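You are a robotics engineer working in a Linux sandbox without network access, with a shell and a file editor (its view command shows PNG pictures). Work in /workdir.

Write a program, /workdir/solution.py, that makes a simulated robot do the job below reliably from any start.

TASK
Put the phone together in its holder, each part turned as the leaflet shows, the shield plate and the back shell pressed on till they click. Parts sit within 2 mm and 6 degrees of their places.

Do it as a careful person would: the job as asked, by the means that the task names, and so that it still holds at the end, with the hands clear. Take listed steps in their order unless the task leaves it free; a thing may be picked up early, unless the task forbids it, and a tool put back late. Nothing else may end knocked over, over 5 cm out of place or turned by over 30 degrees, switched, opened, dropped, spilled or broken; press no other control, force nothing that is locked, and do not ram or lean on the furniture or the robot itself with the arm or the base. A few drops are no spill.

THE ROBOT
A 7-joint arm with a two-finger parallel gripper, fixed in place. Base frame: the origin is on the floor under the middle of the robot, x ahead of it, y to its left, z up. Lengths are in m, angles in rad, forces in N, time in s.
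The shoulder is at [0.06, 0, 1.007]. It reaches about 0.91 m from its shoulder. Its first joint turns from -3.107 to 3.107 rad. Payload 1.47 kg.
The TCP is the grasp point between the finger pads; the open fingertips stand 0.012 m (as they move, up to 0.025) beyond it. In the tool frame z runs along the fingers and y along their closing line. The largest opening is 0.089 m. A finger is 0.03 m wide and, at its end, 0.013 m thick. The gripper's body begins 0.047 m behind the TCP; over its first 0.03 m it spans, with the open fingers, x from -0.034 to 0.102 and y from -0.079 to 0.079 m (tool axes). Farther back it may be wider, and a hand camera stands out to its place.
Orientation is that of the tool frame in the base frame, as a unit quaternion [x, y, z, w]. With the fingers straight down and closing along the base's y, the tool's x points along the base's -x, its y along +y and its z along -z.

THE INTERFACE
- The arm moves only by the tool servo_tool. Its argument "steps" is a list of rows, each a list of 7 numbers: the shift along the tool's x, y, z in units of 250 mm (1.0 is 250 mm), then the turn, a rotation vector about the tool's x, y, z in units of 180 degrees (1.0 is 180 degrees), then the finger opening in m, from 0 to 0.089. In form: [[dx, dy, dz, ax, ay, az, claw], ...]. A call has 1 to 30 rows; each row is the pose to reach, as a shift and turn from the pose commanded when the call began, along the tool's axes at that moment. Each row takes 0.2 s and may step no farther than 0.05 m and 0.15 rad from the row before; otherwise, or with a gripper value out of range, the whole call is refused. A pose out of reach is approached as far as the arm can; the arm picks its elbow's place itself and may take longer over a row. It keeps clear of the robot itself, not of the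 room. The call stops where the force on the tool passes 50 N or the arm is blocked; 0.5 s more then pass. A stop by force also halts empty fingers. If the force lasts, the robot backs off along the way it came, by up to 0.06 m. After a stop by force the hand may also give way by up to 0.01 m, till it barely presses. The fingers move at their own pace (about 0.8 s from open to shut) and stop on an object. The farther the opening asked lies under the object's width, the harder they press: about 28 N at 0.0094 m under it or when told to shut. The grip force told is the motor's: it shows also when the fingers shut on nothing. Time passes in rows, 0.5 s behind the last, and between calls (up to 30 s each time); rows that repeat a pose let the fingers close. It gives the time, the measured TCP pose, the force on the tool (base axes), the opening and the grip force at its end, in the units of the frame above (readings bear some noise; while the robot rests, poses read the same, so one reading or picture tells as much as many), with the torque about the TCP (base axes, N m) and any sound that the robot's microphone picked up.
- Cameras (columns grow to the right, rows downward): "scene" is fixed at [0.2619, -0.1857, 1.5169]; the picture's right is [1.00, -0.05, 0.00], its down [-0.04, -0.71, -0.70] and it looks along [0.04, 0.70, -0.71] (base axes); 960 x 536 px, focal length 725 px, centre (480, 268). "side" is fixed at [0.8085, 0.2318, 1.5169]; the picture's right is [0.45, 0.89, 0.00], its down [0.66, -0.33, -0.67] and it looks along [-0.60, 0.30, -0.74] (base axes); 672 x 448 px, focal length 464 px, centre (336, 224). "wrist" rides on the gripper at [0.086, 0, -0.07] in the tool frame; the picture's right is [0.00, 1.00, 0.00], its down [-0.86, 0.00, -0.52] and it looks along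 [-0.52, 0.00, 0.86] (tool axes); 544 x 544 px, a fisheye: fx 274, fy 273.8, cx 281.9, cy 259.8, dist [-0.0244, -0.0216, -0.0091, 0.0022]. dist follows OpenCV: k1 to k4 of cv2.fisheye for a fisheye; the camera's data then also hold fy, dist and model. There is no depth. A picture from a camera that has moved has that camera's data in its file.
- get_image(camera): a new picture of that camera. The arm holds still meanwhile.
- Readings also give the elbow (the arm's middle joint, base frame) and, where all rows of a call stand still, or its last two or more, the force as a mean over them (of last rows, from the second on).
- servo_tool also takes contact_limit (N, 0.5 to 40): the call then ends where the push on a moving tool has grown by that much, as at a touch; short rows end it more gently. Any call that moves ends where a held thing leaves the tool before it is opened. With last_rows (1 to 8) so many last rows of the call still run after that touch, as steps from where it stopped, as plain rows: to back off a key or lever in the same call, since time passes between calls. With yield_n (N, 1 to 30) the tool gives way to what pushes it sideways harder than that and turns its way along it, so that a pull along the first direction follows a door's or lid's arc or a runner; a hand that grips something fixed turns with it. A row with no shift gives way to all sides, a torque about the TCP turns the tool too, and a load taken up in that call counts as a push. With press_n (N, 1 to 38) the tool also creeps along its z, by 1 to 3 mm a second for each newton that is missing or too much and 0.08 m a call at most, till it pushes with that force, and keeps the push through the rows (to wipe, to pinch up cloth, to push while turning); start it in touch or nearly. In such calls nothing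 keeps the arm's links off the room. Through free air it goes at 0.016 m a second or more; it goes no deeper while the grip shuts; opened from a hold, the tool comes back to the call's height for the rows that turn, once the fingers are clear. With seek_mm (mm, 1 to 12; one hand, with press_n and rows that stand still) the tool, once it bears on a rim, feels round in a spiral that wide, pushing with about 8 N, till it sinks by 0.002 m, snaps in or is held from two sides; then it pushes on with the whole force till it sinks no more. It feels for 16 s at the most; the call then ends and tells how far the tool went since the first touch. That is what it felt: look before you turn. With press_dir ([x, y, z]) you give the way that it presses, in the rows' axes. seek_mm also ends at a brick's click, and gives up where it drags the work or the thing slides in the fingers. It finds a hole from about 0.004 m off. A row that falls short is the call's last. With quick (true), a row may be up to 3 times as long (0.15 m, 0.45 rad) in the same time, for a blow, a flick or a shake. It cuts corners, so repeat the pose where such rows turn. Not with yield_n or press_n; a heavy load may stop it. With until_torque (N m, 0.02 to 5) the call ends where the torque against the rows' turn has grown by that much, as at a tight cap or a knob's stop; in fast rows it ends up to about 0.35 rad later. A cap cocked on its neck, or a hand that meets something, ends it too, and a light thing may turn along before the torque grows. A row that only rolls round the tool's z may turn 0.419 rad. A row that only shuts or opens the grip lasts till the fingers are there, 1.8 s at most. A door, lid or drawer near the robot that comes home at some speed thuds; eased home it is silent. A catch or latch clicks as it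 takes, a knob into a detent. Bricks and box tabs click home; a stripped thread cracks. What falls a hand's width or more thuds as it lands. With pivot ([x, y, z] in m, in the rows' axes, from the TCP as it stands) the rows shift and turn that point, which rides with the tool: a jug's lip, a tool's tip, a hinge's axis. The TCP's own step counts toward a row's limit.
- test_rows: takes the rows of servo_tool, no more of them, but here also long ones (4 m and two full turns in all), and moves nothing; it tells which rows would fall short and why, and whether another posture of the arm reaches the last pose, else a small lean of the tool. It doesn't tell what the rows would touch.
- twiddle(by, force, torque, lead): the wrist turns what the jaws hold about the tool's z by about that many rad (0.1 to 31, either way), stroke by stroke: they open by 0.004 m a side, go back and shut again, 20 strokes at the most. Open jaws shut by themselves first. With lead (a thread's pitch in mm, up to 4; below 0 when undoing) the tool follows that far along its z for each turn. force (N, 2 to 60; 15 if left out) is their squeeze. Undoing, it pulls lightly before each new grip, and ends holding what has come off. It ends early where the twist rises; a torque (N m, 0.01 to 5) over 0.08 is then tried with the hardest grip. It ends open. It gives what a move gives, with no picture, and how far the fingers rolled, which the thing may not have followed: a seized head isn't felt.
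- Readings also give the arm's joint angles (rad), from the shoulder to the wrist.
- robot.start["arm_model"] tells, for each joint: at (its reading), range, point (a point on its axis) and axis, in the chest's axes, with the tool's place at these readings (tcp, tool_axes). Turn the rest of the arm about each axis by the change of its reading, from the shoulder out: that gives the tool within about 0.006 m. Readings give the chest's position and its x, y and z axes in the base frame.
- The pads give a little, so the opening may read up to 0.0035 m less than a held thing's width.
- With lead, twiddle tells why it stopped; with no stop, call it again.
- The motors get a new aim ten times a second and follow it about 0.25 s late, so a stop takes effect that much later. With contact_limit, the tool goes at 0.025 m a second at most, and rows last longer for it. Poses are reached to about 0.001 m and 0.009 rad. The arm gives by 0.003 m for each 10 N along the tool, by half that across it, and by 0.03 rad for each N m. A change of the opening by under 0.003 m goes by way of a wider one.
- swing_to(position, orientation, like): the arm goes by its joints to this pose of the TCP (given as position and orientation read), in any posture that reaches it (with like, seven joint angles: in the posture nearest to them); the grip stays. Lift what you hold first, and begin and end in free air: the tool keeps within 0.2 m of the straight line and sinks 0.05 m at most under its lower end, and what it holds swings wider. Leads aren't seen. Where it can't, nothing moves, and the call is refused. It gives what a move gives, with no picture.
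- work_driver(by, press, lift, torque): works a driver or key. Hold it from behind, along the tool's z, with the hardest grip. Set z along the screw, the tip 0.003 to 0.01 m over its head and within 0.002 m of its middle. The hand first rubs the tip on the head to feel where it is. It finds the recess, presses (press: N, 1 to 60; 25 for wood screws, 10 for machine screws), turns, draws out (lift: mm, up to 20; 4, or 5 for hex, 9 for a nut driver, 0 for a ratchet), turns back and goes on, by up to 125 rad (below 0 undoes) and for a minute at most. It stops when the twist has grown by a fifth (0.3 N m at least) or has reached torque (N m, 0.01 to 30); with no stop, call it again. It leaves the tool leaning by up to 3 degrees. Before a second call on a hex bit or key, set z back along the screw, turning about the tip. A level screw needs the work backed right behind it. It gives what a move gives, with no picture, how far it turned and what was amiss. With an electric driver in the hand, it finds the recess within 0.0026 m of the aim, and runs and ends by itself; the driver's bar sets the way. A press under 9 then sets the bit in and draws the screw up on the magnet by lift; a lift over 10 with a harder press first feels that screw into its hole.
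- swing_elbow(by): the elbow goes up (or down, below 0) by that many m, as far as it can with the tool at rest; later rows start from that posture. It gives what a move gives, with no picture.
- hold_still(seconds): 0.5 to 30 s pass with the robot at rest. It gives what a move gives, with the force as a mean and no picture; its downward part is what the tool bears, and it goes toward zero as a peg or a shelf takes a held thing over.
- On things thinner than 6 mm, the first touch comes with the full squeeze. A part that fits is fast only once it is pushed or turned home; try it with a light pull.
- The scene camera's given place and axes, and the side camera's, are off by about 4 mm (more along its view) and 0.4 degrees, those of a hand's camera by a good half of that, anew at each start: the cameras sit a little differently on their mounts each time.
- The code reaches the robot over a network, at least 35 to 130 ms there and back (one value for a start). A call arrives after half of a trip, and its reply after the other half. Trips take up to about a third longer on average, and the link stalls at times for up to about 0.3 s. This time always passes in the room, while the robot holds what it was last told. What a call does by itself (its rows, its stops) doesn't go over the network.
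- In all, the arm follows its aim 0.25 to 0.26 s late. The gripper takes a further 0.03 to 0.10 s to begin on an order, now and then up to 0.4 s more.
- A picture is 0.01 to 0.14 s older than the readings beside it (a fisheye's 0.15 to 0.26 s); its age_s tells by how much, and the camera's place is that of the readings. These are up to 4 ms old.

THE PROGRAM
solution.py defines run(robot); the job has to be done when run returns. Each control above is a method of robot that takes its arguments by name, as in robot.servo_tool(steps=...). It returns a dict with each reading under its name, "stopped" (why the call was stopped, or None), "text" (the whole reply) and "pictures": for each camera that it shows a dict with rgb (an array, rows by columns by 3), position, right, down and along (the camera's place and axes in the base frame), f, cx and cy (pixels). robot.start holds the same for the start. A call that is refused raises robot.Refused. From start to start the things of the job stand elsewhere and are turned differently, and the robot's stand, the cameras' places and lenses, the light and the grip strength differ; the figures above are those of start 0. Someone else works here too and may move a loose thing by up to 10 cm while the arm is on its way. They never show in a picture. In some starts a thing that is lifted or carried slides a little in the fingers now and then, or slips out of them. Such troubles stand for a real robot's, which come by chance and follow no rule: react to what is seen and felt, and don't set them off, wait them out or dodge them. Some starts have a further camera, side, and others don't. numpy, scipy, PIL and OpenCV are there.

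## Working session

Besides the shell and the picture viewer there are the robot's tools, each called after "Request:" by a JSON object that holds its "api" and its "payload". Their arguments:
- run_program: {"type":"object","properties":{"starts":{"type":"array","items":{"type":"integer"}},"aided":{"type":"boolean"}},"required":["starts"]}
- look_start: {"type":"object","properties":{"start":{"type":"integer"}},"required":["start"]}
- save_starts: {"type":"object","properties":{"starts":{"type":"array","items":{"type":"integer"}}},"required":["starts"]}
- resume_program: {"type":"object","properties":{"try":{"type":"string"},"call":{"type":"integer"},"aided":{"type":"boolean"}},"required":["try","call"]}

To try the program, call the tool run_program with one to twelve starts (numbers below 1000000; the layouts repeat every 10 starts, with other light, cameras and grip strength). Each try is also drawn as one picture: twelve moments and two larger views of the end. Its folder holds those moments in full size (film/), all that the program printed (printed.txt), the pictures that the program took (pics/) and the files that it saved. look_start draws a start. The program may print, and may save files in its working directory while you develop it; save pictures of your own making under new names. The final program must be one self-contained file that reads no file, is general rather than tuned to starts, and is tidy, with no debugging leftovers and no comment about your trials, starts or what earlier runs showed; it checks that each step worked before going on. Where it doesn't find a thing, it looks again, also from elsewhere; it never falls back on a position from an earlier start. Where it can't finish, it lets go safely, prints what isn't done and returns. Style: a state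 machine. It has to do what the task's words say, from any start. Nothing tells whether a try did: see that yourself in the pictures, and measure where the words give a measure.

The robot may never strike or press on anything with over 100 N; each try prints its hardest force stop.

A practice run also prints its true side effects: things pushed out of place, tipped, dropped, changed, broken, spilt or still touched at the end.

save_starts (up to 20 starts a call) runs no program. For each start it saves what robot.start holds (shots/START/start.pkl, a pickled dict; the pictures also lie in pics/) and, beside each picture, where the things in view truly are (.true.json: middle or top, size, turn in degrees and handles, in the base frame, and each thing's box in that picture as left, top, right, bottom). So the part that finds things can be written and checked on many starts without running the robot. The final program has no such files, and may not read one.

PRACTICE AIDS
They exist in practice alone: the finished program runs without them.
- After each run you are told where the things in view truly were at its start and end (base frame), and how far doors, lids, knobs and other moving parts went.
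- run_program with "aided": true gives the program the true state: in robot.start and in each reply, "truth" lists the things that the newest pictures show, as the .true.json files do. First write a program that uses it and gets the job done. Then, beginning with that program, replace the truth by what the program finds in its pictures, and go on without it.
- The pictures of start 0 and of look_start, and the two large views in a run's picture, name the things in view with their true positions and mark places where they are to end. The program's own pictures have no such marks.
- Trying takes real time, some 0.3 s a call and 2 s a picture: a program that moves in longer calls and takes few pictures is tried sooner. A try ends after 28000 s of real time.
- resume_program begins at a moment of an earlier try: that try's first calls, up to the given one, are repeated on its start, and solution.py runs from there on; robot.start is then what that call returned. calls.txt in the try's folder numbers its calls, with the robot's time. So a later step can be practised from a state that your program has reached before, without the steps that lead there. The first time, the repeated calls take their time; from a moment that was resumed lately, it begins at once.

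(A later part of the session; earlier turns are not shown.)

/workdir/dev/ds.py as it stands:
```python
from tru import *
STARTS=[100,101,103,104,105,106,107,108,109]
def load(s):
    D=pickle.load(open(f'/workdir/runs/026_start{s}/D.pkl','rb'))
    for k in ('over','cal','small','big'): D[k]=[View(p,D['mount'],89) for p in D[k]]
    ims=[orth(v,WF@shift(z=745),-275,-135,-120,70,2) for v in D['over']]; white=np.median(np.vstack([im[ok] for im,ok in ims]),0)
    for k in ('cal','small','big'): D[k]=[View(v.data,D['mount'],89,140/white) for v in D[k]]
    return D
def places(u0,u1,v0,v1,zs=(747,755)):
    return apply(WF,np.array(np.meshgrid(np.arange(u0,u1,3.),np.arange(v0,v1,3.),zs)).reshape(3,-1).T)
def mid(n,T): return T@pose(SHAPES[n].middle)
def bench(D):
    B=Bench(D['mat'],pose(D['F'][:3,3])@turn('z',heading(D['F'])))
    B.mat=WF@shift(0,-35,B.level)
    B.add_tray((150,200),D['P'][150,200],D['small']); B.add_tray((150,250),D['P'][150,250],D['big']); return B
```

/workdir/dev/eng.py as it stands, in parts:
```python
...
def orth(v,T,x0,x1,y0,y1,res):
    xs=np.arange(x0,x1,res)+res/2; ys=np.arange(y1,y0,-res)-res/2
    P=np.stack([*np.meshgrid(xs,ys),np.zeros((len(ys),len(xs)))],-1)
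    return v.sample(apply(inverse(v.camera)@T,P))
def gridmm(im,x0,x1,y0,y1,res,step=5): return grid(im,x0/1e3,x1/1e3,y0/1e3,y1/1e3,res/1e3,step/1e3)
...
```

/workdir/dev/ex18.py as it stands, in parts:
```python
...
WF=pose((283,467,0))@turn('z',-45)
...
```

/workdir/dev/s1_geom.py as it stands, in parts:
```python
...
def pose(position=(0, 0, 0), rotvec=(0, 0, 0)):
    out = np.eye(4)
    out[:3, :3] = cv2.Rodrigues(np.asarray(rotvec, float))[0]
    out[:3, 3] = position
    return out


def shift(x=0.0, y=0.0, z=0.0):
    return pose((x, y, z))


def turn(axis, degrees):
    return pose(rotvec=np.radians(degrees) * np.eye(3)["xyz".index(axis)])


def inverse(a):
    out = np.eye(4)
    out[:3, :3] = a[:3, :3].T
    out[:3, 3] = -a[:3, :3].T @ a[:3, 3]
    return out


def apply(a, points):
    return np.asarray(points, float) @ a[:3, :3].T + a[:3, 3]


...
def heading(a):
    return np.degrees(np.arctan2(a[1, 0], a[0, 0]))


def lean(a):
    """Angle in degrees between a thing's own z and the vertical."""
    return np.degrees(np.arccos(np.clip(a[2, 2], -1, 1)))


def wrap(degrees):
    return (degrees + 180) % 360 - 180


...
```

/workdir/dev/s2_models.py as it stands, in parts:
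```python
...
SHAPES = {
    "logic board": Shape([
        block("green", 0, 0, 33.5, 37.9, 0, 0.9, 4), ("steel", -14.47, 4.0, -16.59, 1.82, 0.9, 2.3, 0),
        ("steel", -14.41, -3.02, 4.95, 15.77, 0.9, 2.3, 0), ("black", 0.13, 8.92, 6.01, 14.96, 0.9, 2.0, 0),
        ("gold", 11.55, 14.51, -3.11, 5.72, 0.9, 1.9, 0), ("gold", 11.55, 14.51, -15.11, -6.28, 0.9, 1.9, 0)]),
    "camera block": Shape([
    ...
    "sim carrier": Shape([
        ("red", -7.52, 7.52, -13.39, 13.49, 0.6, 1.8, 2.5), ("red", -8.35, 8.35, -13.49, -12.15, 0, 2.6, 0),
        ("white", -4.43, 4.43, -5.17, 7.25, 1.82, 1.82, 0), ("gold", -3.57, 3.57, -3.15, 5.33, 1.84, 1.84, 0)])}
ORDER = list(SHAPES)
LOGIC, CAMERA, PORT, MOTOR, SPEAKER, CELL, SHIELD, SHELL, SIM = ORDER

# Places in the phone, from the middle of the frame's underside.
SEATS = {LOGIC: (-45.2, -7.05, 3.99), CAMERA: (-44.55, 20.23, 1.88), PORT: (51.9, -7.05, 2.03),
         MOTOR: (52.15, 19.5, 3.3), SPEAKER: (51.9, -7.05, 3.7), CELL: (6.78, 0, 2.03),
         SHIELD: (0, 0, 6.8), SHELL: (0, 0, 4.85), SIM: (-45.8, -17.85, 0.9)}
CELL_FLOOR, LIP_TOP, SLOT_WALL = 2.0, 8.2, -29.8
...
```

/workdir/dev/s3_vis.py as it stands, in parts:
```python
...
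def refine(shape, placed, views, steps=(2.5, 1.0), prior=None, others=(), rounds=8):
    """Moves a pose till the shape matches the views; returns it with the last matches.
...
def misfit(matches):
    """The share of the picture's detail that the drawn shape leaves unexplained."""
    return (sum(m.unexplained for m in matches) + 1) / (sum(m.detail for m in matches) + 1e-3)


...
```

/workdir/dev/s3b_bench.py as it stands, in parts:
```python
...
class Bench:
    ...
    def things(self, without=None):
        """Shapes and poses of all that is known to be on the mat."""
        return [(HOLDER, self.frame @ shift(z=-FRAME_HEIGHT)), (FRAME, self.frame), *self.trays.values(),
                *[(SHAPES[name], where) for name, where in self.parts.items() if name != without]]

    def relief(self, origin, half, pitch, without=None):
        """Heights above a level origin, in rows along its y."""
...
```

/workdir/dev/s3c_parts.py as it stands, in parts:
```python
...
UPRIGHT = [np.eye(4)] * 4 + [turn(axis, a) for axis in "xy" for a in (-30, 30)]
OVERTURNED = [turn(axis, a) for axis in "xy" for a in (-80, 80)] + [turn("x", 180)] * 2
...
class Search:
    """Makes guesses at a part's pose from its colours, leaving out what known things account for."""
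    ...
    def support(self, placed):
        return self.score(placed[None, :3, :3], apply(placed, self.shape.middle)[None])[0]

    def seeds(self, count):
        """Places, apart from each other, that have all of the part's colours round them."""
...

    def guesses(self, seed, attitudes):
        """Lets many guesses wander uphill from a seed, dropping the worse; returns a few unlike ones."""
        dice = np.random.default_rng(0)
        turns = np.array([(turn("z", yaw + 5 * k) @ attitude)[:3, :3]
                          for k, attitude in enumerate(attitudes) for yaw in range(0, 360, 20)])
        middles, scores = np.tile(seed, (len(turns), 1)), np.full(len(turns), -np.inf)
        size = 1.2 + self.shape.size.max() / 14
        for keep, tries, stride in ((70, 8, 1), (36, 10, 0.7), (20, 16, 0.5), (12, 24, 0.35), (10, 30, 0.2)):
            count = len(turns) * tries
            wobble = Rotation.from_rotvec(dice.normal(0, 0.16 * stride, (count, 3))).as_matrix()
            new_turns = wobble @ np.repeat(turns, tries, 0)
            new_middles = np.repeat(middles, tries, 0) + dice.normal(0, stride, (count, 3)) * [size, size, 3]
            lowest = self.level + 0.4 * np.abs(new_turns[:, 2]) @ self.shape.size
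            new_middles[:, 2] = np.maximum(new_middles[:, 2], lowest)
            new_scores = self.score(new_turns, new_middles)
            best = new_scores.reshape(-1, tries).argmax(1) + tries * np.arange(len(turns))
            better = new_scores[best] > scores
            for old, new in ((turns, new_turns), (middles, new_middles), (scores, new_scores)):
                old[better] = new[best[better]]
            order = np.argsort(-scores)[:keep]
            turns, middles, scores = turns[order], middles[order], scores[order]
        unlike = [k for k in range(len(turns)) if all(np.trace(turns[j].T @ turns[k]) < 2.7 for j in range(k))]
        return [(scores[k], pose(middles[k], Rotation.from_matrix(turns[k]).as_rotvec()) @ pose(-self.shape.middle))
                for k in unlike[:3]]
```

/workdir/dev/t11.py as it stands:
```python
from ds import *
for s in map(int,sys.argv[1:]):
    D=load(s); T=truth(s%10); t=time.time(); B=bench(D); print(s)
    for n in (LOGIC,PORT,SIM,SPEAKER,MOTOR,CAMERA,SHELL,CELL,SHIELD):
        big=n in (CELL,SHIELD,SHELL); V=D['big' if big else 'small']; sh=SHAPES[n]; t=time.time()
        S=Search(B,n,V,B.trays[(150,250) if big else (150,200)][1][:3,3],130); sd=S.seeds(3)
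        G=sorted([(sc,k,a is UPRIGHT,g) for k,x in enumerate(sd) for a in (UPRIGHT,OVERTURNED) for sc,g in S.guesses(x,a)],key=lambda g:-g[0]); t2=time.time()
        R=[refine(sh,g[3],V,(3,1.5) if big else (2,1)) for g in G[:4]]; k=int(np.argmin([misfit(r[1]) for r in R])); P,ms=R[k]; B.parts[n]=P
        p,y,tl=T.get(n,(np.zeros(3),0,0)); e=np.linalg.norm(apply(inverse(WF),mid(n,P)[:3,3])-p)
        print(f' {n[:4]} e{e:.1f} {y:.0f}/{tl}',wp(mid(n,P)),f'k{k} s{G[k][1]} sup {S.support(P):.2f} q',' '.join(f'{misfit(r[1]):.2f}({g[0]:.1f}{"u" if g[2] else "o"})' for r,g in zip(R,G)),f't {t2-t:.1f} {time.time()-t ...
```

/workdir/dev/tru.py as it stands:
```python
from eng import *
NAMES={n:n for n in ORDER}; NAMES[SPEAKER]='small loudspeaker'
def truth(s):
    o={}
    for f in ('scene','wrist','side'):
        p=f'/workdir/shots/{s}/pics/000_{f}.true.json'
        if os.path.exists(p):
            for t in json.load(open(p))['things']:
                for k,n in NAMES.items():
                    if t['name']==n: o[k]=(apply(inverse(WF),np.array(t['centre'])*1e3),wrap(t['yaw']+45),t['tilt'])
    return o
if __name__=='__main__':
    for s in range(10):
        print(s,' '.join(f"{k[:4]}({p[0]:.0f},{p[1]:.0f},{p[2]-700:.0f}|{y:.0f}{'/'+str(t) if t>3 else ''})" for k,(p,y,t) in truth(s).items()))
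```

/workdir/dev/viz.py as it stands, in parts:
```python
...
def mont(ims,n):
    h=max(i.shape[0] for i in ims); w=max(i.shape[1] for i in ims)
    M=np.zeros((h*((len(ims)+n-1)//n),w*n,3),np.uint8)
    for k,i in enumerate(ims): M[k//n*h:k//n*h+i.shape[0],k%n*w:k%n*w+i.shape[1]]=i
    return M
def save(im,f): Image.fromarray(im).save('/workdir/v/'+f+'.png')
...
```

```bash
cd /workdir/dev; cat ex18.py; echo ------; cat ex16.py; echo -----; cat exc.py
```

```text
import pickle,time
np.set_printoptions(precision=2,suppress=True,linewidth=170)
WF=pose((283,467,0))@turn('z',-45)
def wt(T): return twist(inverse(WF)@T)*[1,1,1,57.3,57.3,57.3]
def misfit(ms): return sum(m.unexplained for m in ms)/max(sum(m.detail for m in ms),1e-6)
def plate(size,h): return Shape([block('grey',0,0,*size,0,h,6)])
def run(robot):
    h=Hand(robot); D={}; t0=time.process_time()
    mat=find_mat([View(p,None,h.opening if c=='wrist' else None) for c,p in robot.start['pictures'].items() if c!='side'])
    def see(target,sw,ahead,height,tilt=0):
        if not h.travel(viewpoint(target,bearing(target)+sw,ahead,height,tilt),floor,rest=STILL): print('!!',h.reading['stopped'])
        return h.look()
    floor=h.pose[2,3]; c=mat[:3,3]
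    over=[see(c,70,40,330,15)]; floor=c[2]+80; over.append(see(c,160,70,300,15))
    m0=mat; mat,ms=refine(plate(MAT_SIZE,0),mat,over,(8,4),prior=(mat,[20,20,20,1e-4,1e-4,.1]))
    P=find_plates(over,mat); o=P[HOLDER_SIZE]@shift(z=FRAME_HEIGHT); c=o[:3,3]
    print(wt(m0)[:3],wt(mat)[:3],wt(o)[:3])
    V=[see(c,*a) for a in [(150,90,90,-20),(150,10,120,0),(75,50,120,0),(70,0,150,30),(-15,10,120,0),(-15,70,120,0),(-90,50,120,0)]]
    R=[refine(FRAME,o@turn('z',a),V[1:5:3],(8,4),prior=(o@turn('z',a),[10,10,5,1e-4,1e-4,.1])) for a in (0,180)]
    print([round(misfit(r[1]),2) for r in R],end=' '); F=min(R,key=lambda r:misfit(r[1]))[0]
    F,h.mount,ms=calibrate(FRAME,F,V); print(wt(F),round(misfit(ms),2),end=' ')
    h.claw=0; G=pointing_down(apply(F,[*SEATS[CELL][:2],CELL_FLOOR+4+tip_reach(0)]),heading(F)+90)
    h.travel(shift(z=10)@G,floor); h.move(G,step=4); ok=h.push(-UP,2.5,12); print('touch',ok,round(h.tip_height-CELL_FLOOR,2),h.force[2])
    D=dict(over=over,cal=V,F=F,mount=h.mount,mat=mat,P=P,z=h.tip_height-CELL_FLOOR)
    h.move(shift(z=25)@h.aim); h.claw=89
    D['small']=[see(P[150,200][:3,3],sw,50,150) for sw in (-135,-45,45,135)]
    D['big']=[see(P[150,250][:3,3],sw,60,170) for sw in (100,10,-80)]
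    for k in ('over','cal','small','big'): D[k]=[v.data for v in D[k]]
    pickle.dump(D,open('D.pkl','wb')); print('cpu',round(time.process_time()-t0),h.reading['clock'])
------
def run(robot):
    h=Hand(robot); F,h.mount=pickle.load(open('/workdir/runs/018_start42/cal.pkl','rb')); H=pickle.load(open('/workdir/runs/020_start42/H.pkl','rb'))
    h.claw=16.7-5
    def G(v,z,u=-45.8):
        S=F@shift(u,v-13.49,z-1.2); g=S@inverse(H); g2=pointing_down(g[:3,3],heading(g)); g2[:3,3]+=(S@[0,13.49,1.2,1]-g2@H@[0,13.49,1.2,1])[:3]; return g2
    def tip(): return apply(inverse(F)@h.pose@H,[0,13.49,1.2])
    via(h,G(-40,12),z=812,rest=5); v=h.look(); H2,T,ms=inhand(h,'sim',H,v); print('hand',rel(H,H2),q(ms)); H=H2
    h.move(G(-33,3),step=3)
    z=2.1
    for k in range(6):
        ok=h.settle(G(-31.,z),.35,.3,25); print('z',z,ok,tip())
        a=h.aim.copy()
        h.send([shift(*(F[:3,1]*3.5))@a]); f=h.force@F[:3,:3]; print('  ',tip(),f)
        if tip()[1]>-28.3 and f[1]>-2: break
        h.send([a])
    for d in range(12):
        t=tip(); e=np.array([-45.8-t[0],0,z-t[2]])*.5; e[1]=min(2,-16.5-t[1])
        if e[1]<.5: break
        h.send([shift(*(F[:3,:3]@e))@h.aim]); f=h.force@F[:3,:3]
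        print('   ',d,tip(),f,h.reading.get('heard'))
        if f[1]<-4: break
    a=h.aim.copy()
    for dz in (0,-1.5,0):
        h.send([shift(z=dz)@a]*6); print('down',dz,tip(),h.force@F[:3,:3],snd(h))
    h.look(); h.grip(21,2); h.move(shift(*(F[:3,1]*-14))@h.aim,step=4,rest=4); h.look(); h.grip(0,2)
    def P(v): return grasp(F@shift(-45.8,v-15,0),90,-1.5,0)
    h.move(P(-48),step=4)
    for v in np.arange(-46,-27,1.):
        h.send([P(v)]*2); f=h.force@F[:3,:3]; print('  push',v,apply(inverse(F)@h.pose,[15,0,24.6]),f,h.reading.get('heard'))
        if f[1]<-8: break
    h.move(P(-40),step=4); h.claw=89; h.move(shift(z=40)@P(-45),rest=4); h.look()
    via(h,camat(-46,-45,880,135),rest=5); h.look()
    via(h,camat(-46,-110,880,225,-20),rest=5); h.look()
    via(h,camat(-46,-60,880,225),rest=5); h.look()
-----
import pickle,time
np.set_printoptions(precision=2,suppress=True,linewidth=170)
WF=pose((283,467,0))@turn('z',-45)
D6=np.array([1,1,1,57.3,57.3,57.3])
def wt(T): return twist(inverse(WF)@T)*D6
def rel(A,B): return twist(inverse(A)@B)*D6
def camat(u,v,z,phi,t=0):
    T=pointing_down(apply(WF,[u,v,z]),phi,t); return T@shift(-85.7,0,70)
def q(ms): return np.array([m.unexplained/max(m.detail,1e-6) for m in ms])
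def snd(h): return [l for l in h.reading['text'].split('\n') if not l.split(':')[0] in ('clock','position','orientation','contact_force','ft_torque','grip_width','grasp_force','joint angles','elbow','chest position','chest axes',"joints allow a turn about the tool's z of")]
def tipz(h): return h.pose[2,3]-tip_reach(h.opening)
def cal(h):
    vs=[]; h.move(camat(-50,0,1000,135))
    for a in [(-50,0,890,135),(0,-10,890,210),(0,-90,860,210,-20),(0,0,920,130,30),(0,10,890,45),(50,0,890,-30),(0,70,890,45)]:
        h.move(camat(*a),rest=5); vs.append(h.look())
    F,h.mount,ms=calibrate(FRAME,WF@shift(z=768.7),vs); print('frame',wt(F),twist(h.mount),q(ms))
    return pose(F[:3,3])@turn('z',heading(F))
def grasp(P,facing,depth,width,along=0):
    return P@shift(z=depth+tip_reach(width))@turn('z',facing)@shift(along)@turn('x',180)
def via(h,G,z=835,**kw):
    a,b=h.aim.copy(),G.copy(); a[2,3]=max(a[2,3],z); b[2,3]=max(b[2,3],z)
    f0,f1=(heading(a)+90)%360,(heading(b)+90)%360
    m=pointing_down((a[:3,3]+b[:3,3])/2,(f0+f1)/2-90)
    if not h.move(a,m,b,step=30): print('  !!',snd(h),wt(h.pose)[:3],h.reading['clock'])
    if not h.move(G,step=15,**kw): print('  !!',snd(h),wt(h.pose)[:3],h.reading['clock'])
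def pick(h,name,P,facing,depth,squeeze=4,along=0):
    sh=SHAPES[name]; w=sh.size[1 if facing%180==0 else 0]
    G=grasp(P,facing,depth,w,along); h.claw=89
    via(h,shift(z=35)@G,rest=5); vs=[h.look()]
    P,ms=refine(sh,P,vs,prior=(P,[5,5,1,.02,.02,.3])); print(name,'at',wt(P),q(ms))
    P=pose([*P[:2,3],(745 if P[2,3]<749 else 754-(.6 if name=='sim' else 0))])@turn('z',heading(P))
    G=grasp(P,facing,depth,w,along); h.claw=w+7
    h.move(shift(z=15)@G); h.move(shift(z=2)@G,step=5); h.move(G,step=1); h.settle(G,.5,.2)
    if 0: print(' before',rel(G,h.pose),h.force,h.opening)
    h.grip(w-squeeze,4)
    H=inverse(h.pose)@P
    h.move(shift(z=12)@h.aim,step=4,rest=4); v=h.look()
    T,ms=refine(sh,h.pose@H,[v],(1.5,1.),prior=(h.pose@H,[2,2,.3,.05,.05,.1])); H2=inverse(h.pose)@T
    print(' lifted',h.reading['clock'],h.opening,h.reading['grasp_force'],rel(H,H2),q(ms),snd(h))
    return H2

def inhand(h,name,H,v):
    sh=SHAPES[name]; hp=h.pose
    T,ms=refine(sh,hp@H,[v],(1.5,1.),prior=(hp@H,[2,2,.15,.02,.02,.1]))
    return inverse(hp)@T,T,ms
def stage(h,name,H,u,v):
    S=WF@shift(u,v,754.2-(.6 if name=='sim' else 0)); G=S@inverse(H); G=pointing_down(G[:3,3],heading(G))
    h.move(shift(z=3)@G,step=15); h.move(G,step=1.5); h.settle(G,.4,.4,8); h.grip(h.opening+6,2); h.move(shift(z=10)@G); return S
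def place(h,name,H,F,gap=.5,more=5):
    sh=SHAPES[name]; S=F@shift(*SEATS[name]); G=S@inverse(H)
    G=pointing_down(G[:3,3],heading(G)); G[2,3]=F[2,3]+(8.2 if name!='shell' else 6.)+gap+tip_reach(h.opening)
    hov=shift(z=3)@G
    via(h,hov,z=812,rest=5)
    if h.reading['grasp_force']<3: print('LOST',name); h.claw=89; return
    v=h.look(); H2,T,ms=inhand(h,name,H,v)
    F2,m2=refine(FRAME,F,[v],(1.,),prior=(F,[.2,.2,.1,.001,.001,.002]),others=[(sh,T)])
    print(' hover: hand',rel(H,H2),q(ms),'frame',rel(F,F2),q(m2))
    H=H2; S=F2@shift(*SEATS[name]); z=G[2,3]
    G=pointing_down([0,0,z],heading(S@inverse(H))); G[:2,3]+=S[:2,3]-(G@H)[:2,3]
    h.move(G,step=1); t=h.reading['clock']; ok=h.settle(G,.2,.45)
    print(' release at',rel(S,h.pose@H),ok,round(h.reading['clock']-t),h.force)
    h.grip(h.opening+more,2); print(' released',rel(G,h.pose),snd(h))
    h.move(shift(z=8)@G,step=10); h.claw=89; h.move(shift(z=20)@G,step=10,rest=5); vs=[h.look()]
    T,ms=refine(sh,S,vs,others=[(FRAME,F)] if name not in('shield','shell') else (),prior=(S,[2,2,.2,.1,.1,.1])); print(' RESULT',name,rel(S,T),q(ms))

def press(h,F,x,y,z,force):
    h.claw=0; G=grasp(F@shift(x,y,z),180,0,0); h.move(shift(z=12)@G,rest=3); h.move(shift(z=3)@G,step=3)
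    for k in np.arange(2.5,-14,-1):
        h.move(shift(z=k)@G); print('   ',k,round(tipz(h)-F[2,3],2),h.force[2],snd(h), {k:v for k,v in h.reading.items() if 'sound' in k or 'hear' in k})
        if h.force[2]>force or h.reading['stopped']: break
    h.move(shift(z=12)@G,step=5)
```

```bash
cd /workdir/dev; export OMP_NUM_THREADS=1 OPENBLAS_NUM_THREADS=1; python3 tru.py; (python3 t11.py 105 106 107 > /tmp/a.txt &  python3 t11.py 108 109 > /tmp/b.txt; wait); cat /tmp/a.txt /tmp/b.txt | cut -c1-150
```

```text
0 logi(-234,36,53|-4/25) came(-163,27,51|-1/90) port(-245,-34,55|11) coin(-197,-70,47|24) loud(-177,-20,52|-21/36) pouc(204,-122,56|0) sim (-183,-111,46|2) shie(206,-26,55|1) back(204,62,56|0)
1 logi(-247,34,55|2) came(-205,-21,48|2) port(-250,-34,55|0) coin(-209,-74,47|-24) loud(-165,-33,55|0) pouc(202,-126,56|1) sim (-155,-95,51|8/39) shie(210,-29,55|-11) back(204,62,56|0)
2 logi(-250,40,55|0) came(-204,-11,48|-28) port(-250,-34,55|0) coin(-212,-55,47|1) loud(-165,-33,55|0) pouc(209,-120,56|-3) sim (-215,-105,46|-2) shie(198,-28,55|-8) back(211,58,56|0)
3 logi(-228,29,52|-19/21) came(-164,25,48|-4) port(-250,-34,55|0) coin(-237,-83,47|-1) loud(-177,-49,51|38/34) pouc(210,-125,56|-5) sim (-165,-101,55|0) shie(205,-33,55|0) back(204,62,56|0)
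4 logi(-250,40,55|0) came(-202,37,48|-11) port(-250,-34,55|0) coin(-166,32,50|4/69) loud(-180,-20,51|-2/30) pouc(210,-127,56|-6) sim (-213,-73,46|-4) shie(195,-23,55|-2) back(204,62,56|0)
5 logi(-235,39,54|1/28) came(-163,11,48|6) port(-250,-36,55|5) loud(-179,-33,51|0/31) pouc(204,-122,56|0) sim (-165,-101,55|0) shie(206,-38,55|3) back(200,63,56|-1)
6 logi(-250,40,55|0) came(-208,-16,48|9) port(-250,-34,55|0) coin(-250,-100,56|0) loud(-183,36,51|4/28) pouc(199,-119,56|3) sim (-212,-75,46|-7) shie(214,-26,55|2) back(204,62,56|0)
7 logi(-251,28,55|6) came(-199,27,48|3) port(-250,-34,55|0) coin(-244,-91,47|-7) loud(-164,-33,55|4) pouc(204,-122,56|0) sim (-206,-84,46|-18) shie(202,-35,55|7) back(204,62,56|0)
8 logi(-254,30,55|-5) came(-204,13,48|-22) port(-248,-33,55|0) loud(-159,-36,55|-5) pouc(210,-121,56|-5) sim (-184,-96,46|18) shie(208,-23,55|-1) back(195,61,56|2)
9 logi(-223,28,51|1/16) came(-160,52,48|-2) port(-250,-40,55|-1) coin(-206,-40,47|4) loud(-165,-33,55|11) pouc(209,-119,56|5) sim (-210,-87,46|21) shie(202,-26,55|-2) back(204,62,56|0)
105
 logi e0.8 1/28 (-235.9,38.7,53.4|1/28) k1 s0 sup 1.83 q 0.23(1.7u) 0.23(1.4o) 0.23(1.4u) 0.23(1.0u) t 5.6 2.2
 port e0.3 5/0 (-249.6,-36.3,54.8|5/1) k1 s1 sup 2.39 q 0.44(2.5u) 0.43(2.2u) 0.81(2.1u) 0.81(2.0u) t 4.3 2.2
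 sim  e0.8 0/0 (-165.0,-101.0,54.3|0/1) k0 s0 sup 3.11 q 0.20(3.1u) 0.38(2.7u) 0.20(2.4u) 0.38(2.3u) t 5.2 1.4
 loud e0.4 0/31 (-179.0,-33.3,50.6|0/32) k0 s0 sup 2.59 q 0.12(2.4u) 0.54(2.2o) 0.54(2.0o) 1.06(0.5o) t 4.9 2.4
 coin e779.9 0/0 (-211.0,-80.7,46.4|-8/14) k1 s0 sup 2.19 q 0.40(2.4u) 0.40(2.4u) 0.41(2.4u) 0.55(1.8o) t 6.5 1.4
 came e1.2 6/0 (-162.8,10.8,47.0|6/1) k3 s0 sup 1.56 q 0.21(1.6u) 0.21(1.5u) 0.21(1.0o) 0.21(0.9o) t 6.7 1.6
 back e1.0 -1/0 (199.6,62.8,55.1|-2/2) k2 s2 sup 1.55 q 0.82(1.4o) 0.82(1.4o) 0.66(1.3u) 0.85(1.3u) t 3.6 4.1
 pouc e0.6 0/0 (204.8,-122.7,55.8|0/0) k1 s1 sup 1.99 q 0.47(2.0u) 0.46(1.4u) 0.46(1.3u) 0.89(1.1o) t 3.8 1.9
 shie e1.1 3/0 (206.5,-38.7,54.1|3/1) k0 s0 sup 0.95 q 0.40(0.6u) 1.03(0.3u) 1.08(0.2u) 1.36(0.2o) t 3.5 3.2
106
 logi e0.2 0/0 (-250.5,39.5,54.9|0/1) k0 s0 sup 1.68 q 0.19(1.8u) 0.19(1.1u) 0.88(1.0o) 0.19(0.9u) t 5.2 2.5
 port e0.5 0/0 (-250.1,-33.6,54.8|0/0) k0 s0 sup 2.34 q 0.38(2.4u) 0.74(1.8o) 0.74(1.8o) 0.86(1.5u) t 4.3 2.6
 sim  e0.9 -7/2 (-212.8,-75.2,45.5|-7/2) k2 s1 sup 3.47 q 0.21(3.4u) 0.37(2.9u) 0.20(2.9u) 0.37(2.9u) t 4.9 1.2
 loud e1.2 4/28 (-183.3,35.5,49.9|5/27) k1 s1 sup 2.39 q 0.14(2.4u) 0.13(2.2u) 0.57(2.0o) 0.57(2.0o) t 4.4 1.3
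 coin e0.3 0/0 (-250.2,-100.7,55.9|17/9) k0 s0 sup 2.14 q 0.25(2.2u) 0.25(2.2u) 0.25(2.2u) 0.25(1.6o) t 6.7 1.1
 came e1.3 9/0 (-208.1,-15.4,46.8|10/0) k1 s0 sup 0.84 q 0.20(0.9u) 0.20(0.8u) 0.59(0.5o) 0.78(0.5u) t 6.2 1.3
 back e1.6 0/0 (204.6,61.8,54.4|-0/2) k0 s1 sup 1.54 q 0.61(1.5u) 0.82(1.4u) 0.79(1.4o) 0.78(1.3o) t 3.7 3.7
 pouc e0.7 3/0 (199.5,-119.1,55.4|3/0) k1 s0 sup 1.80 q 0.43(1.9u) 0.43(1.6u) 0.89(1.0o) 0.90(0.9o) t 4.0 1.5
 shie e1.1 2/0 (214.3,-26.0,53.9|2/1) k1 s2 sup 1.06 q 0.35(1.0u) 0.35(0.9u) 0.84(0.6o) 1.01(0.3u) t 3.5 3.1
107
 logi e0.5 6/0 (-250.7,27.9,55.1|6/1) k0 s0 sup 1.89 q 0.20(1.9u) 0.20(1.4u) 1.02(0.9o) 0.93(0.8o) t 5.2 2.9
 port e0.8 0/0 (-249.5,-33.6,55.0|-0/0) k0 s0 sup 2.43 q 0.41(2.5u) 0.75(1.9o) 0.75(1.7o) 0.81(1.6u) t 4.5 2.5
 sim  e0.6 -18/2 (-205.2,-84.0,45.9|-18/2) k3 s1 sup 3.48 q 0.19(3.4u) 0.37(3.0u) 0.37(2.8u) 0.19(2.6u) t 4.7 1.0
 loud e10.5 4/0 (-170.0,-32.5,46.3|-165/80) k1 s0 sup 0.25 q 0.77(0.8o) 0.66(0.7o) 0.96(0.7o) 1.05(0.6u) t 4.6 2.5
 coin e0.6 -7/0 (-244.1,-91.7,46.7|12/7) k2 s0 sup 2.02 q 0.45(2.2u) 0.44(2.2u) 0.44(2.2u) 0.65(1.9o) t 6.4 1.4
 came e0.8 3/0 (-199.8,26.7,47.3|-176/2) k2 s0 sup 1.26 q 0.19(1.3u) 0.19(1.2u) 0.19(0.7o) 0.19(0.6o) t 5.8 1.5
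 back e1.7 0/0 (204.9,61.8,54.4|-0/2) k1 s2 sup 1.62 q 0.66(1.6u) 0.66(1.5u) 0.83(1.5u) 0.81(1.4o) t 3.1 3.6
 pouc e0.9 0/0 (205.1,-122.6,55.6|0/0) k1 s1 sup 1.85 q 0.44(1.8u) 0.44(1.6u) 0.90(1.0o) 0.89(1.0o) t 3.7 1.7
 shie e1.1 7/0 (202.1,-34.8,54.1|7/1) k0 s0 sup 0.84 q 0.33(0.6u) 0.33(0.5u) 0.33(0.5u) 1.05(0.2u) t 3.6 3.8
108
 logi e0.4 -5/0 (-253.5,30.3,54.8|-4/0) k2 s1 sup 1.91 q 0.26(2.0u) 0.26(1.4u) 0.26(1.2u) 0.99(1.0o) t 5.1 2.8
 port e0.6 0/0 (-248.1,-33.8,54.7|0/0) k0 s0 sup 2.53 q 0.40(2.6u) 0.74(2.0o) 0.74(1.9o) 0.79(1.4u) t 4.4 2.3
 sim  e0.8 18/2 (-183.1,-95.9,45.9|18/1) k3 s1 sup 3.40 q 0.27(3.3u) 0.42(2.9u) 0.42(2.6u) 0.26(2.6u) t 4.3 1.1
 loud e0.6 -5/0 (-158.6,-35.7,55.1|-4/0) k3 s0 sup 1.15 q 0.97(0.7o) 0.99(0.7o) 0.83(0.6u) 0.19(0.4u) t 4.7 2.6
 coin e788.5 0/0 (-242.7,-74.7,46.5|-14/14) k2 s0 sup 2.26 q 0.40(2.4u) 0.42(2.4u) 0.40(2.4u) 0.70(2.1o) t 5.9 1.5
 came e1.1 -22/0 (-204.4,12.9,47.1|158/5) k3 s0 sup 1.08 q 0.22(1.1u) 0.22(1.1u) 0.22(0.5o) 0.22(0.4o) t 6.5 1.6
 back e0.7 2/0 (195.1,60.7,55.3|1/1) k1 s2 sup 1.61 q 0.58(1.5u) 0.58(1.5u) 0.74(1.5o) 0.78(1.4u) t 4.0 3.2
 pouc e0.7 -5/0 (210.1,-121.4,55.5|-4/0) k1 s1 sup 1.77 q 0.45(1.8u) 0.45(1.5u) 0.45(1.4u) 0.87(1.0o) t 4.0 1.8
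 shie e1.2 -1/0 (207.3,-22.5,54.0|-1/0) k0 s0 sup 1.01 q 0.36(0.8u) 1.12(0.2u) 1.20(0.2u) 1.15(0.2u) t 3.4 4.0
109
 logi e0.3 1/16 (-223.3,28.2,50.9|1/17) k3 s0 sup 1.53 q 0.23(1.7u) 0.23(1.1u) 0.23(0.7u) 0.23(0.6o) t 5.6 2.9
 port e0.6 -1/0 (-250.3,-39.1,55.4|-1/1) k0 s0 sup 2.42 q 0.44(2.5u) 0.79(2.1u) 0.75(2.0o) 0.75(1.9o) t 4.9 2.3
 sim  e0.4 21/2 (-209.8,-87.3,46.1|21/1) k3 s1 sup 3.60 q 0.17(3.4u) 0.17(3.1u) 0.36(2.9u) 0.17(2.7u) t 4.6 1.6
 loud e0.4 11/0 (-165.5,-32.5,55.4|11/1) k3 s0 sup 1.15 q 1.08(1.2o) 1.06(1.1o) 1.10(0.9u) 0.18(0.8u) t 5.2 2.6
 coin e0.6 4/0 (-205.9,-40.9,46.7|29/11) k3 s0 sup 2.08 q 0.39(2.2u) 0.39(2.2u) 0.39(2.2u) 0.39(2.0o) t 6.2 1.2
 came e0.3 -2/0 (-159.7,52.1,47.8|178/4) k0 s0 sup 0.97 q 0.29(0.9u) 0.30(0.9u) 0.88(0.8u) 0.88(0.8u) t 5.8 1.5
 back e1.0 0/0 (205.1,61.5,55.4|-0/1) k0 s0 sup 1.60 q 0.61(1.6u) 0.78(1.4o) 0.61(1.4u) 0.78(1.4o) t 3.1 4.0
 pouc e0.6 5/0 (209.0,-119.3,56.0|4/0) k1 s1 sup 2.01 q 0.46(2.1u) 0.46(2.0u) 0.89(1.2o) 0.88(1.2o) t 3.6 1.9
 shie e0.6 -2/0 (201.4,-26.2,54.4|-2/0) k0 s0 sup 0.75 q 0.32(0.6u) 1.16(0.1u) 1.16(0.1u) 1.10(0.1o) t 3.3 3.1
```

```bash
cd /workdir/dev; grep -n "pick(" ex1[0-5].py ex[5-9].py 2>/dev/null | cut -c1-200 | tail -20; ls; ls ../runs | tr '\n' ' ' | cut -c1-1500
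```

```text
ex10.py:7:        H=pick(h,name,WF@shift(u,v,z)@turn('z',y),facing,depth); place(h,name,H,F)
ex13.py:5:        H=pick(h,name,P,facing,depth,squeeze=12); G=h.aim.copy()
ex14.py:8:            H=pick(h,name,P,facing,depth,3); P=stage(h,name,H,*PED[name])
ex14.py:9:        H=pick(h,name,P,facing,-7.5,8); place(h,name,H,F)
ex15.py:4:    H=pick(h,'shell',WF@shift(211,58,754),180,-7.5,8); place(h,'shell',H,F)
ex15.py:7:    H=pick(h,'sim',WF@shift(-215,-105,745)@turn('z',-2),90,0,3,along=-22); print(rel(np.eye(4),inverse(H)))
ex15.py:9:    H=pick(h,'sim',P,90,-7,5,along=-22); print(rel(np.eye(4),inverse(H)))
P_camera.pkl
P_cell.pkl
P_logic.pkl
P_motor.pkl
P_port.pkl
P_shell.pkl
P_shield.pkl
P_sim.pkl
P_speaker.pkl
base.py
build.sh
cal.pkl
cal8.pkl
ds.py
eng.py
ex1.py
ex10.py
ex11.py
ex12.py
ex13.py
ex14.py
ex15.py
ex16.py
ex17.py
ex18.py
ex2.py
ex3.py
ex4.py
ex5.py
ex6.py
ex7.py
ex8.py
ex9.py
exc.py
fitm.py
frameP.pkl
m0.py
o1.txt
o2.txt
old
s1_geom.py
s2_models.py
s3_vis.py
s3b_bench.py
s3c_parts.py
s4_arm.py
sheet.py
t1.py
t10.py
t11.py
t12.py
t2.py
t3.py
t4.py
t4b.py
t5.py
t6.py
t7.py
t8.py
t9.py
tru.py
viz.py
002_start1 003_start1 004_start1 005_start0 005_start1 005_start2 005_start3 005_start4 005_start5 005_start6 005_start7 005_start8 005_start9 006_start5 007_start5 008_start1 008_start5 008_start7 009_start1 010_start1 011_start1 012_start2 013_start2 014_start12 014_start22 014_start32 014_start42 015_start12 015_start32 016_start2 016_start52 016_start62 016_start72 016_start82 017_start2 017_start62 017_start82 018_start22 018_start42 019_start42 020_start42 021_start42 022_start42 023_start42 024_start42 025_start42 026_start100 026_start101 026_start103 026_start104 026_start105 026_start106 026_start107 026_start108 026_start109 
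```

```bash
cd /workdir/dev; export OMP_NUM_THREADS=1 OPENBLAS_NUM_THREADS=1; cat > t12.py <<'E'
from ds import *
ims=[]
for s in (100,104,106):
    D=load(s); B=bench(D); V=D['big']
    P,ms=refine(SHAPES[SHELL],B.stands[SHELL],V,(3,1.5)); print(s,[round(misfit([m]),2) for m in ms])
    for v in V[:2]:
        im,ok=orth(v,P@shift(z=4),-68,-22,-8,32,.15); ims.append(gridmm(gam(u8(im)),-68,-22,-8,32,.15))
save(mont(ims,3),'shell')
E
python3 t12.py
```

```text
100 [np.float64(0.45), np.float64(0.86), np.float64(0.43)]
104 [np.float64(0.4), np.float64(0.99), np.float64(0.38)]
106 [np.float64(0.4), np.float64(0.9), np.float64(0.41)]
```

View /workdir/v/shell.png

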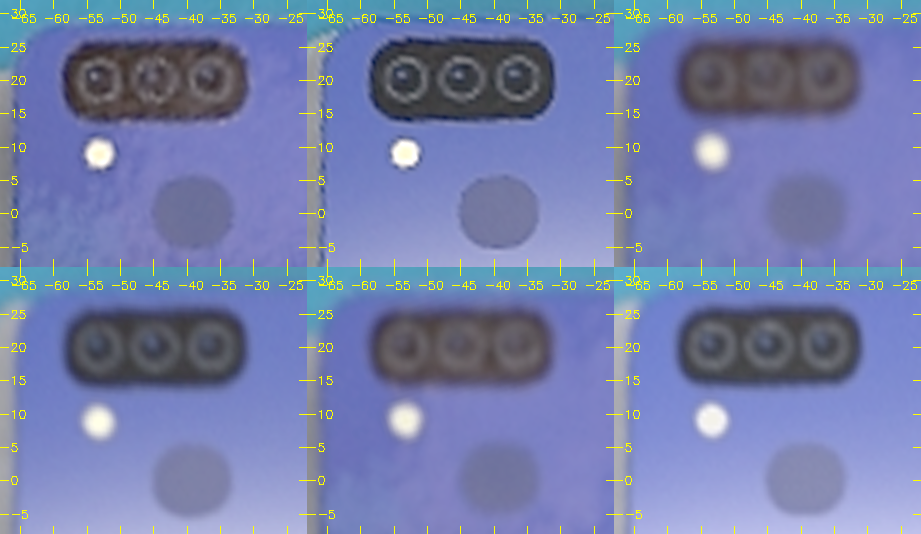

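```bash
cd /workdir/dev; export OMP_NUM_THREADS=1 OPENBLAS_NUM_THREADS=1; sed -n 1,12p ex14.py; python3 - <<'E'
import re
p='s2_models.py'; s=open(p).read()
s=s.replace('''        ("red", -7.52, 7.52, -13.39, 13.49, 0.6, 1.8, 2.5), ("red", -8.35, 8.35, -13.49, -12.15, 0, 2.6, 0),
        ("white", -4.43, 4.43, -5.17, 7.25, 1.82, 1.82, 0), ("gold", -3.57, 3.57, -3.15, 5.33, 1.84, 1.84, 0)])}''',
'''        ("red", -7.52, 7.52, -13.39, 13.49, 0, 1.2, 2.5), ("red", -8.35, 8.35, -13.49, -12.15, -0.6, 2.0, 0),
        ("white", -4.43, 4.43, -5.17, 7.25, 1.22, 1.22, 0), ("gold", -3.57, 3.57, -3.15, 5.33, 1.24, 1.24, 0)])}''')
s=s.replace("SIM: (-45.8, -17.85, 0.9)}","SIM: (-45.8, -17.85, 1.5)}")
s=s.replace('''LOGIC, CAMERA, PORT, MOTOR, SPEAKER, CELL, SHIELD, SHELL, SIM = ORDER
''','''LOGIC, CAMERA, PORT, MOTOR, SPEAKER, CELL, SHIELD, SHELL, SIM = ORDER

# The most misfit that a true match of each part leaves.
MISFIT_LIMIT = {LOGIC: 0.55, CAMERA: 0.48, PORT: 0.62, MOTOR: 0.62, SPEAKER: 0.42, CELL: 0.68, SHIELD: 0.65,
                SHELL: 0.68, SIM: 0.45}
''')
open(p,'w').write(s)
p='s3_vis.py'; s=open(p).read()
s=s.replace('''    """The share of the picture's detail that the drawn shape leaves unexplained."""
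    return (sum(m.unexplained for m in matches) + 1) / (sum(m.detail for m in matches) + 1e-3)
''','''    """The share of the pictures' detail that the drawn shape leaves unexplained; the worst may be glare."""
    shares = sorted((m.unexplained + 1) / (m.detail + 1e-3) if m.visible > 0.15 else 2.0 for m in matches)
    return float(np.mean(shares[:max(1, len(shares) - 1)]))
''')
open(p,'w').write(s)
p='s3c_parts.py'; s=open(p).read()
s=s.replace('''    def guesses(self, seed, attitudes):
        """Lets many guesses wander uphill from a seed, dropping the worse; returns a few unlike ones."""
''','''    def guesses(self, seed, attitudes, level=False):
        """Lets many guesses wander uphill from a seed, dropping the worse; returns a few unlike ones."""
        free = 0.0 if level else 1.0
''')
s=s.replace("dice.normal(0, 0.16 * stride, (count, 3))).as_matrix()","dice.normal(0, 0.16 * stride, (count, 3)) * [free, free, 1]).as_matrix()")
s=s.replace("* [size, size, 3]","* [size, size, 3 * free]")
s=s.rstrip()+'''


def flipped(name, placed):
    middle = pose(SHAPES[name].middle)
    return placed @ middle @ turn("z", 180) @ inverse(middle)


def fit(bench, name, guess, views, spread=None, coarse=True):
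    """Refines a guess at a part's pose, within a spread if one is given; returns the pose and its misfit."""
    shape = SHAPES[name]
    step = 1.5 if shape.size.max() > 50 else 1.0
    others = [(other, where) for other, where in bench.things(name)
              if np.linalg.norm((where - guess)[:3, 3]) < (np.linalg.norm(other.size) + shape.size.max()) / 2 + 20]
    placed, matches = refine(shape, guess, views, (2 * step, step) if coarse else (step,),
                             None if spread is None else (guess, spread), others)
    return placed, misfit(matches)


def lies_flat(bench, name, placed):
    """The level pose on what is under a part, if the measured pose is about that; else None."""
    shape = SHAPES[name]
    middle = apply(placed, shape.middle)
    level = pose(middle) @ turn("z", heading(placed)) @ pose(-shape.middle)
    under = bench.relief(level, shape.size[:2].min() / 4, 1.0, name).max()
    rise = shape.size[:2].max() * np.sin(np.radians(min(lean(placed), 90)))
    return level @ shift(z=under) if abs(under) < 2.2 and rise < 2.6 + shape.size.max() / 30 else None


def locate(bench, name, views, centre, half):
    """Searches a square for a part, the likely places first. Returns its pose or None."""
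    search = Search(bench, name, views, centre, half)
    shape, limit = SHAPES[name], MISFIT_LIMIT[name]

    def guesses():
        if np.abs(bench.stands[name][:2, 3] - centre[:2]).max() < half:
            yield search.guesses(apply(bench.stands[name], shape.middle), UPRIGHT[:4], level=True)[:2]
        for seed in search.seeds(4):
            yield sorted(search.guesses(seed, UPRIGHT) + search.guesses(seed, OVERTURNED), key=lambda g: -g[0])[:3]

    best, least = None, limit
    for group in guesses():
        for score, guess in group:
            if score > 0:
                placed, left = fit(bench, name, guess, views)
                if left < least and search.support(placed) > 0:
                    best, least = placed, left
        if least < 0.8 * limit:
            break
    if best is not None and name not in (CAMERA, MOTOR):
        best = min((best, least), fit(bench, name, flipped(name, best), views), key=lambda found: found[1])[0]
    return best
'''
open(p,'w').write(s)
E
cat > t13.py <<'E'
from ds import *
for s in map(int,sys.argv[1:]):
    D=load(s); T=truth(s%10); B=bench(D); o=[]
    for n in (LOGIC,PORT,SIM,SPEAKER,MOTOR,CAMERA,SHELL,CELL,SHIELD):
        big=n in (CELL,SHIELD,SHELL); V=D['big' if big else 'small']; t=time.time()
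        P=locate(B,n,V,B.trays[(150,250) if big else (150,200)][1][:3,3],130)
        if P is None: o.append(n[:4]+' NONE'); continue
        P,q=fit(B,n,P,V,coarse=False); B.parts[n]=P; L=lies_flat(B,n,P)
        p,y,tl=T.get(n,(None,0,0)); e=np.linalg.norm(apply(inverse(WF),mid(n,P)[:3,3])-p) if p is not None else -1
        o.append(f'{n[:4]} e{e:.1f} y{wrap(heading(P)+45-y):.0f} {lean(P):.0f}/{tl}{"F" if L is not None else ""} q{q:.2f} {time.time()-t:.0f}s')
    print(s,' | '.join(o))
E
(python3 t13.py 100 101 103 104 105 > /tmp/a.txt &  python3 t13.py 106 107 108 109 > /tmp/b.txt; wait); cat /tmp/a.txt /tmp/b.txt
```

```text
PED=dict(logic=(-250,40),camera=(-165,40),port=(-250,-33.3),motor=(-250,-100),speaker=(-165,-33.3),sim=(-165,-101))
def run(robot):
    h=Hand(robot); F=cal(h)
    pickle.dump((F,h.mount),open('cal.pkl','wb'))
    for name,(u,v,z,y),facing,depth in [('logic',(-250,40,754,0),180,0),('camera',(-204,-11,745,-28),180,.5),('port',(-250,-34,754,0),90,0),('motor',(-212,-55,745,0),180,0),('speaker',(-165,-33,754,0),90,0),('cell',(209,-120,754,-3),180,0),('shield',(198,-28,754,-8),180,0)]:
        P=WF@shift(u,v,z)@turn('z',y)
        if z<750:
            H=pick(h,name,P,facing,depth,3); P=stage(h,name,H,*PED[name])
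        H=pick(h,name,P,facing,-7.5,8); place(h,name,H,F)
    via(h,camat(0,0,900,135),rest=5); h.look()
    press(h,F,0,0,8,30)
    via(h,camat(0,0,900,135),rest=5); h.look()
100 logi e0.5 y0 25/25 q0.26 4s | port e0.4 y0 0/0F q0.44 3s | sim  e0.6 y-0 1/2F q0.26 3s | loud e0.7 y0 36/36 q0.17 3s | coin e0.6 y-148 7/0F q0.37 5s | came e0.4 y1 92/90 q0.31 5s | back e0.9 y-0 2/0F q0.44 3s | pouc e0.5 y0 0/0F q0.46 3s | shie e0.9 y-0 0/0F q0.38 4s
101 logi e0.5 y0 0/0F q0.21 4s | port e0.7 y0 0/0F q0.38 3s | sim  e1.1 y-1 38/39 q0.20 3s | loud e0.4 y0 1/0F q0.14 3s | coin e1.0 y174 12/0F q0.33 6s | came e1.1 y-180 2/0F q0.20 5s | back e0.8 y-0 1/0F q0.43 4s | pouc e0.6 y-0 0/0F q0.42 2s | shie e1.1 y0 1/0F q0.28 3s
103 logi e0.6 y1 20/21 q0.22 7s | port e0.7 y-0 0/0F q0.39 3s | sim  e0.9 y0 1/0F q0.20 3s | loud e0.6 y-0 35/34 q0.16 4s | coin e0.7 y112 5/0F q0.31 5s | came e1.1 y-180 3/0F q0.17 5s | back e1.5 y-0 3/0F q0.42 4s | pouc e1.0 y0 1/0F q0.38 2s | shie e1.2 y0 1/0F q0.31 2s
104 logi e0.8 y0 0/0F q0.18 3s | port e1.3 y-0 1/0F q0.34 2s | sim  e0.7 y0 1/2F q0.22 5s | loud e0.8 y-0 30/30 q0.16 3s | coin e0.8 y161 69/69 q0.31 5s | came e102.8 y13 124/0 q0.23 4s | back e1.7 y-0 2/0F q0.38 4s | pouc e1.1 y0 0/0F q0.38 2s | shie e1.4 y-0 0/0F q0.27 2s
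105 logi e0.8 y1 28/28 q0.23 4s | port e0.3 y0 0/0F q0.41 2s | sim  e0.8 y0 1/0F q0.20 2s | loud e0.4 y0 32/31 q0.12 3s | coin e-1.0 y-34 12/0F q0.37 4s | came e1.2 y180 2/0F q0.20 4s | back e1.0 y-1 2/0F q0.46 3s | pouc e0.5 y0 0/0F q0.44 2s | shie e1.0 y0 1/0F q0.37 4s
106 logi e0.2 y0 1/0F q0.18 3s | port e0.5 y0 0/0F q0.35 3s | sim  e0.9 y-0 2/2F q0.20 5s | loud e1.2 y1 27/28 q0.13 5s | coin e0.3 y-74 9/0F q0.23 3s | came e1.2 y1 1/0F q0.19 5s | back e1.5 y-0 2/0F q0.40 4s | pouc e0.7 y0 0/0F q0.41 2s | shie e1.1 y0 1/0F q0.32 2s
107 logi e0.5 y0 1/0F q0.20 4s | port e0.8 y-0 1/0F q0.39 3s | sim  e0.6 y0 2/2F q0.19 5s | loud e0.5 y0 1/0F q0.13 3s | coin e0.4 y160 5/0F q0.43 6s | came e0.8 y-179 2/0F q0.18 5s | back e1.7 y-0 2/0F q0.42 3s | pouc e0.9 y0 0/0F q0.42 3s | shie e1.1 y-0 1/0F q0.32 3s
108 logi e0.4 y1 0/0F q0.24 3s | port e0.6 y0 0/0F q0.39 3s | sim  e0.8 y0 1/2F q0.25 6s | loud e0.6 y1 0/0F q0.18 4s | coin e-1.0 y7 11/0F q0.34 5s | came e1.1 y0 5/0F q0.21 5s | back e0.7 y-1 1/0F q0.39 3s | pouc e0.7 y1 0/0F q0.44 2s | shie e1.2 y0 0/0F q0.35 4s
109 logi e0.3 y-0 17/16 q0.21 5s | port e0.6 y0 1/0F q0.41 2s | sim  e0.4 y0 1/2F q0.16 4s | loud e0.3 y-0 1/0F q0.17 3s | coin e0.7 y105 12/0F q0.37 5s | came e0.4 y0 2/0F q0.16 5s | back e1.0 y-0 1/0F q0.42 3s | pouc e0.5 y-1 1/0F q0.44 2s | shie e0.5 y-0 0/0F q0.30 3s
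```

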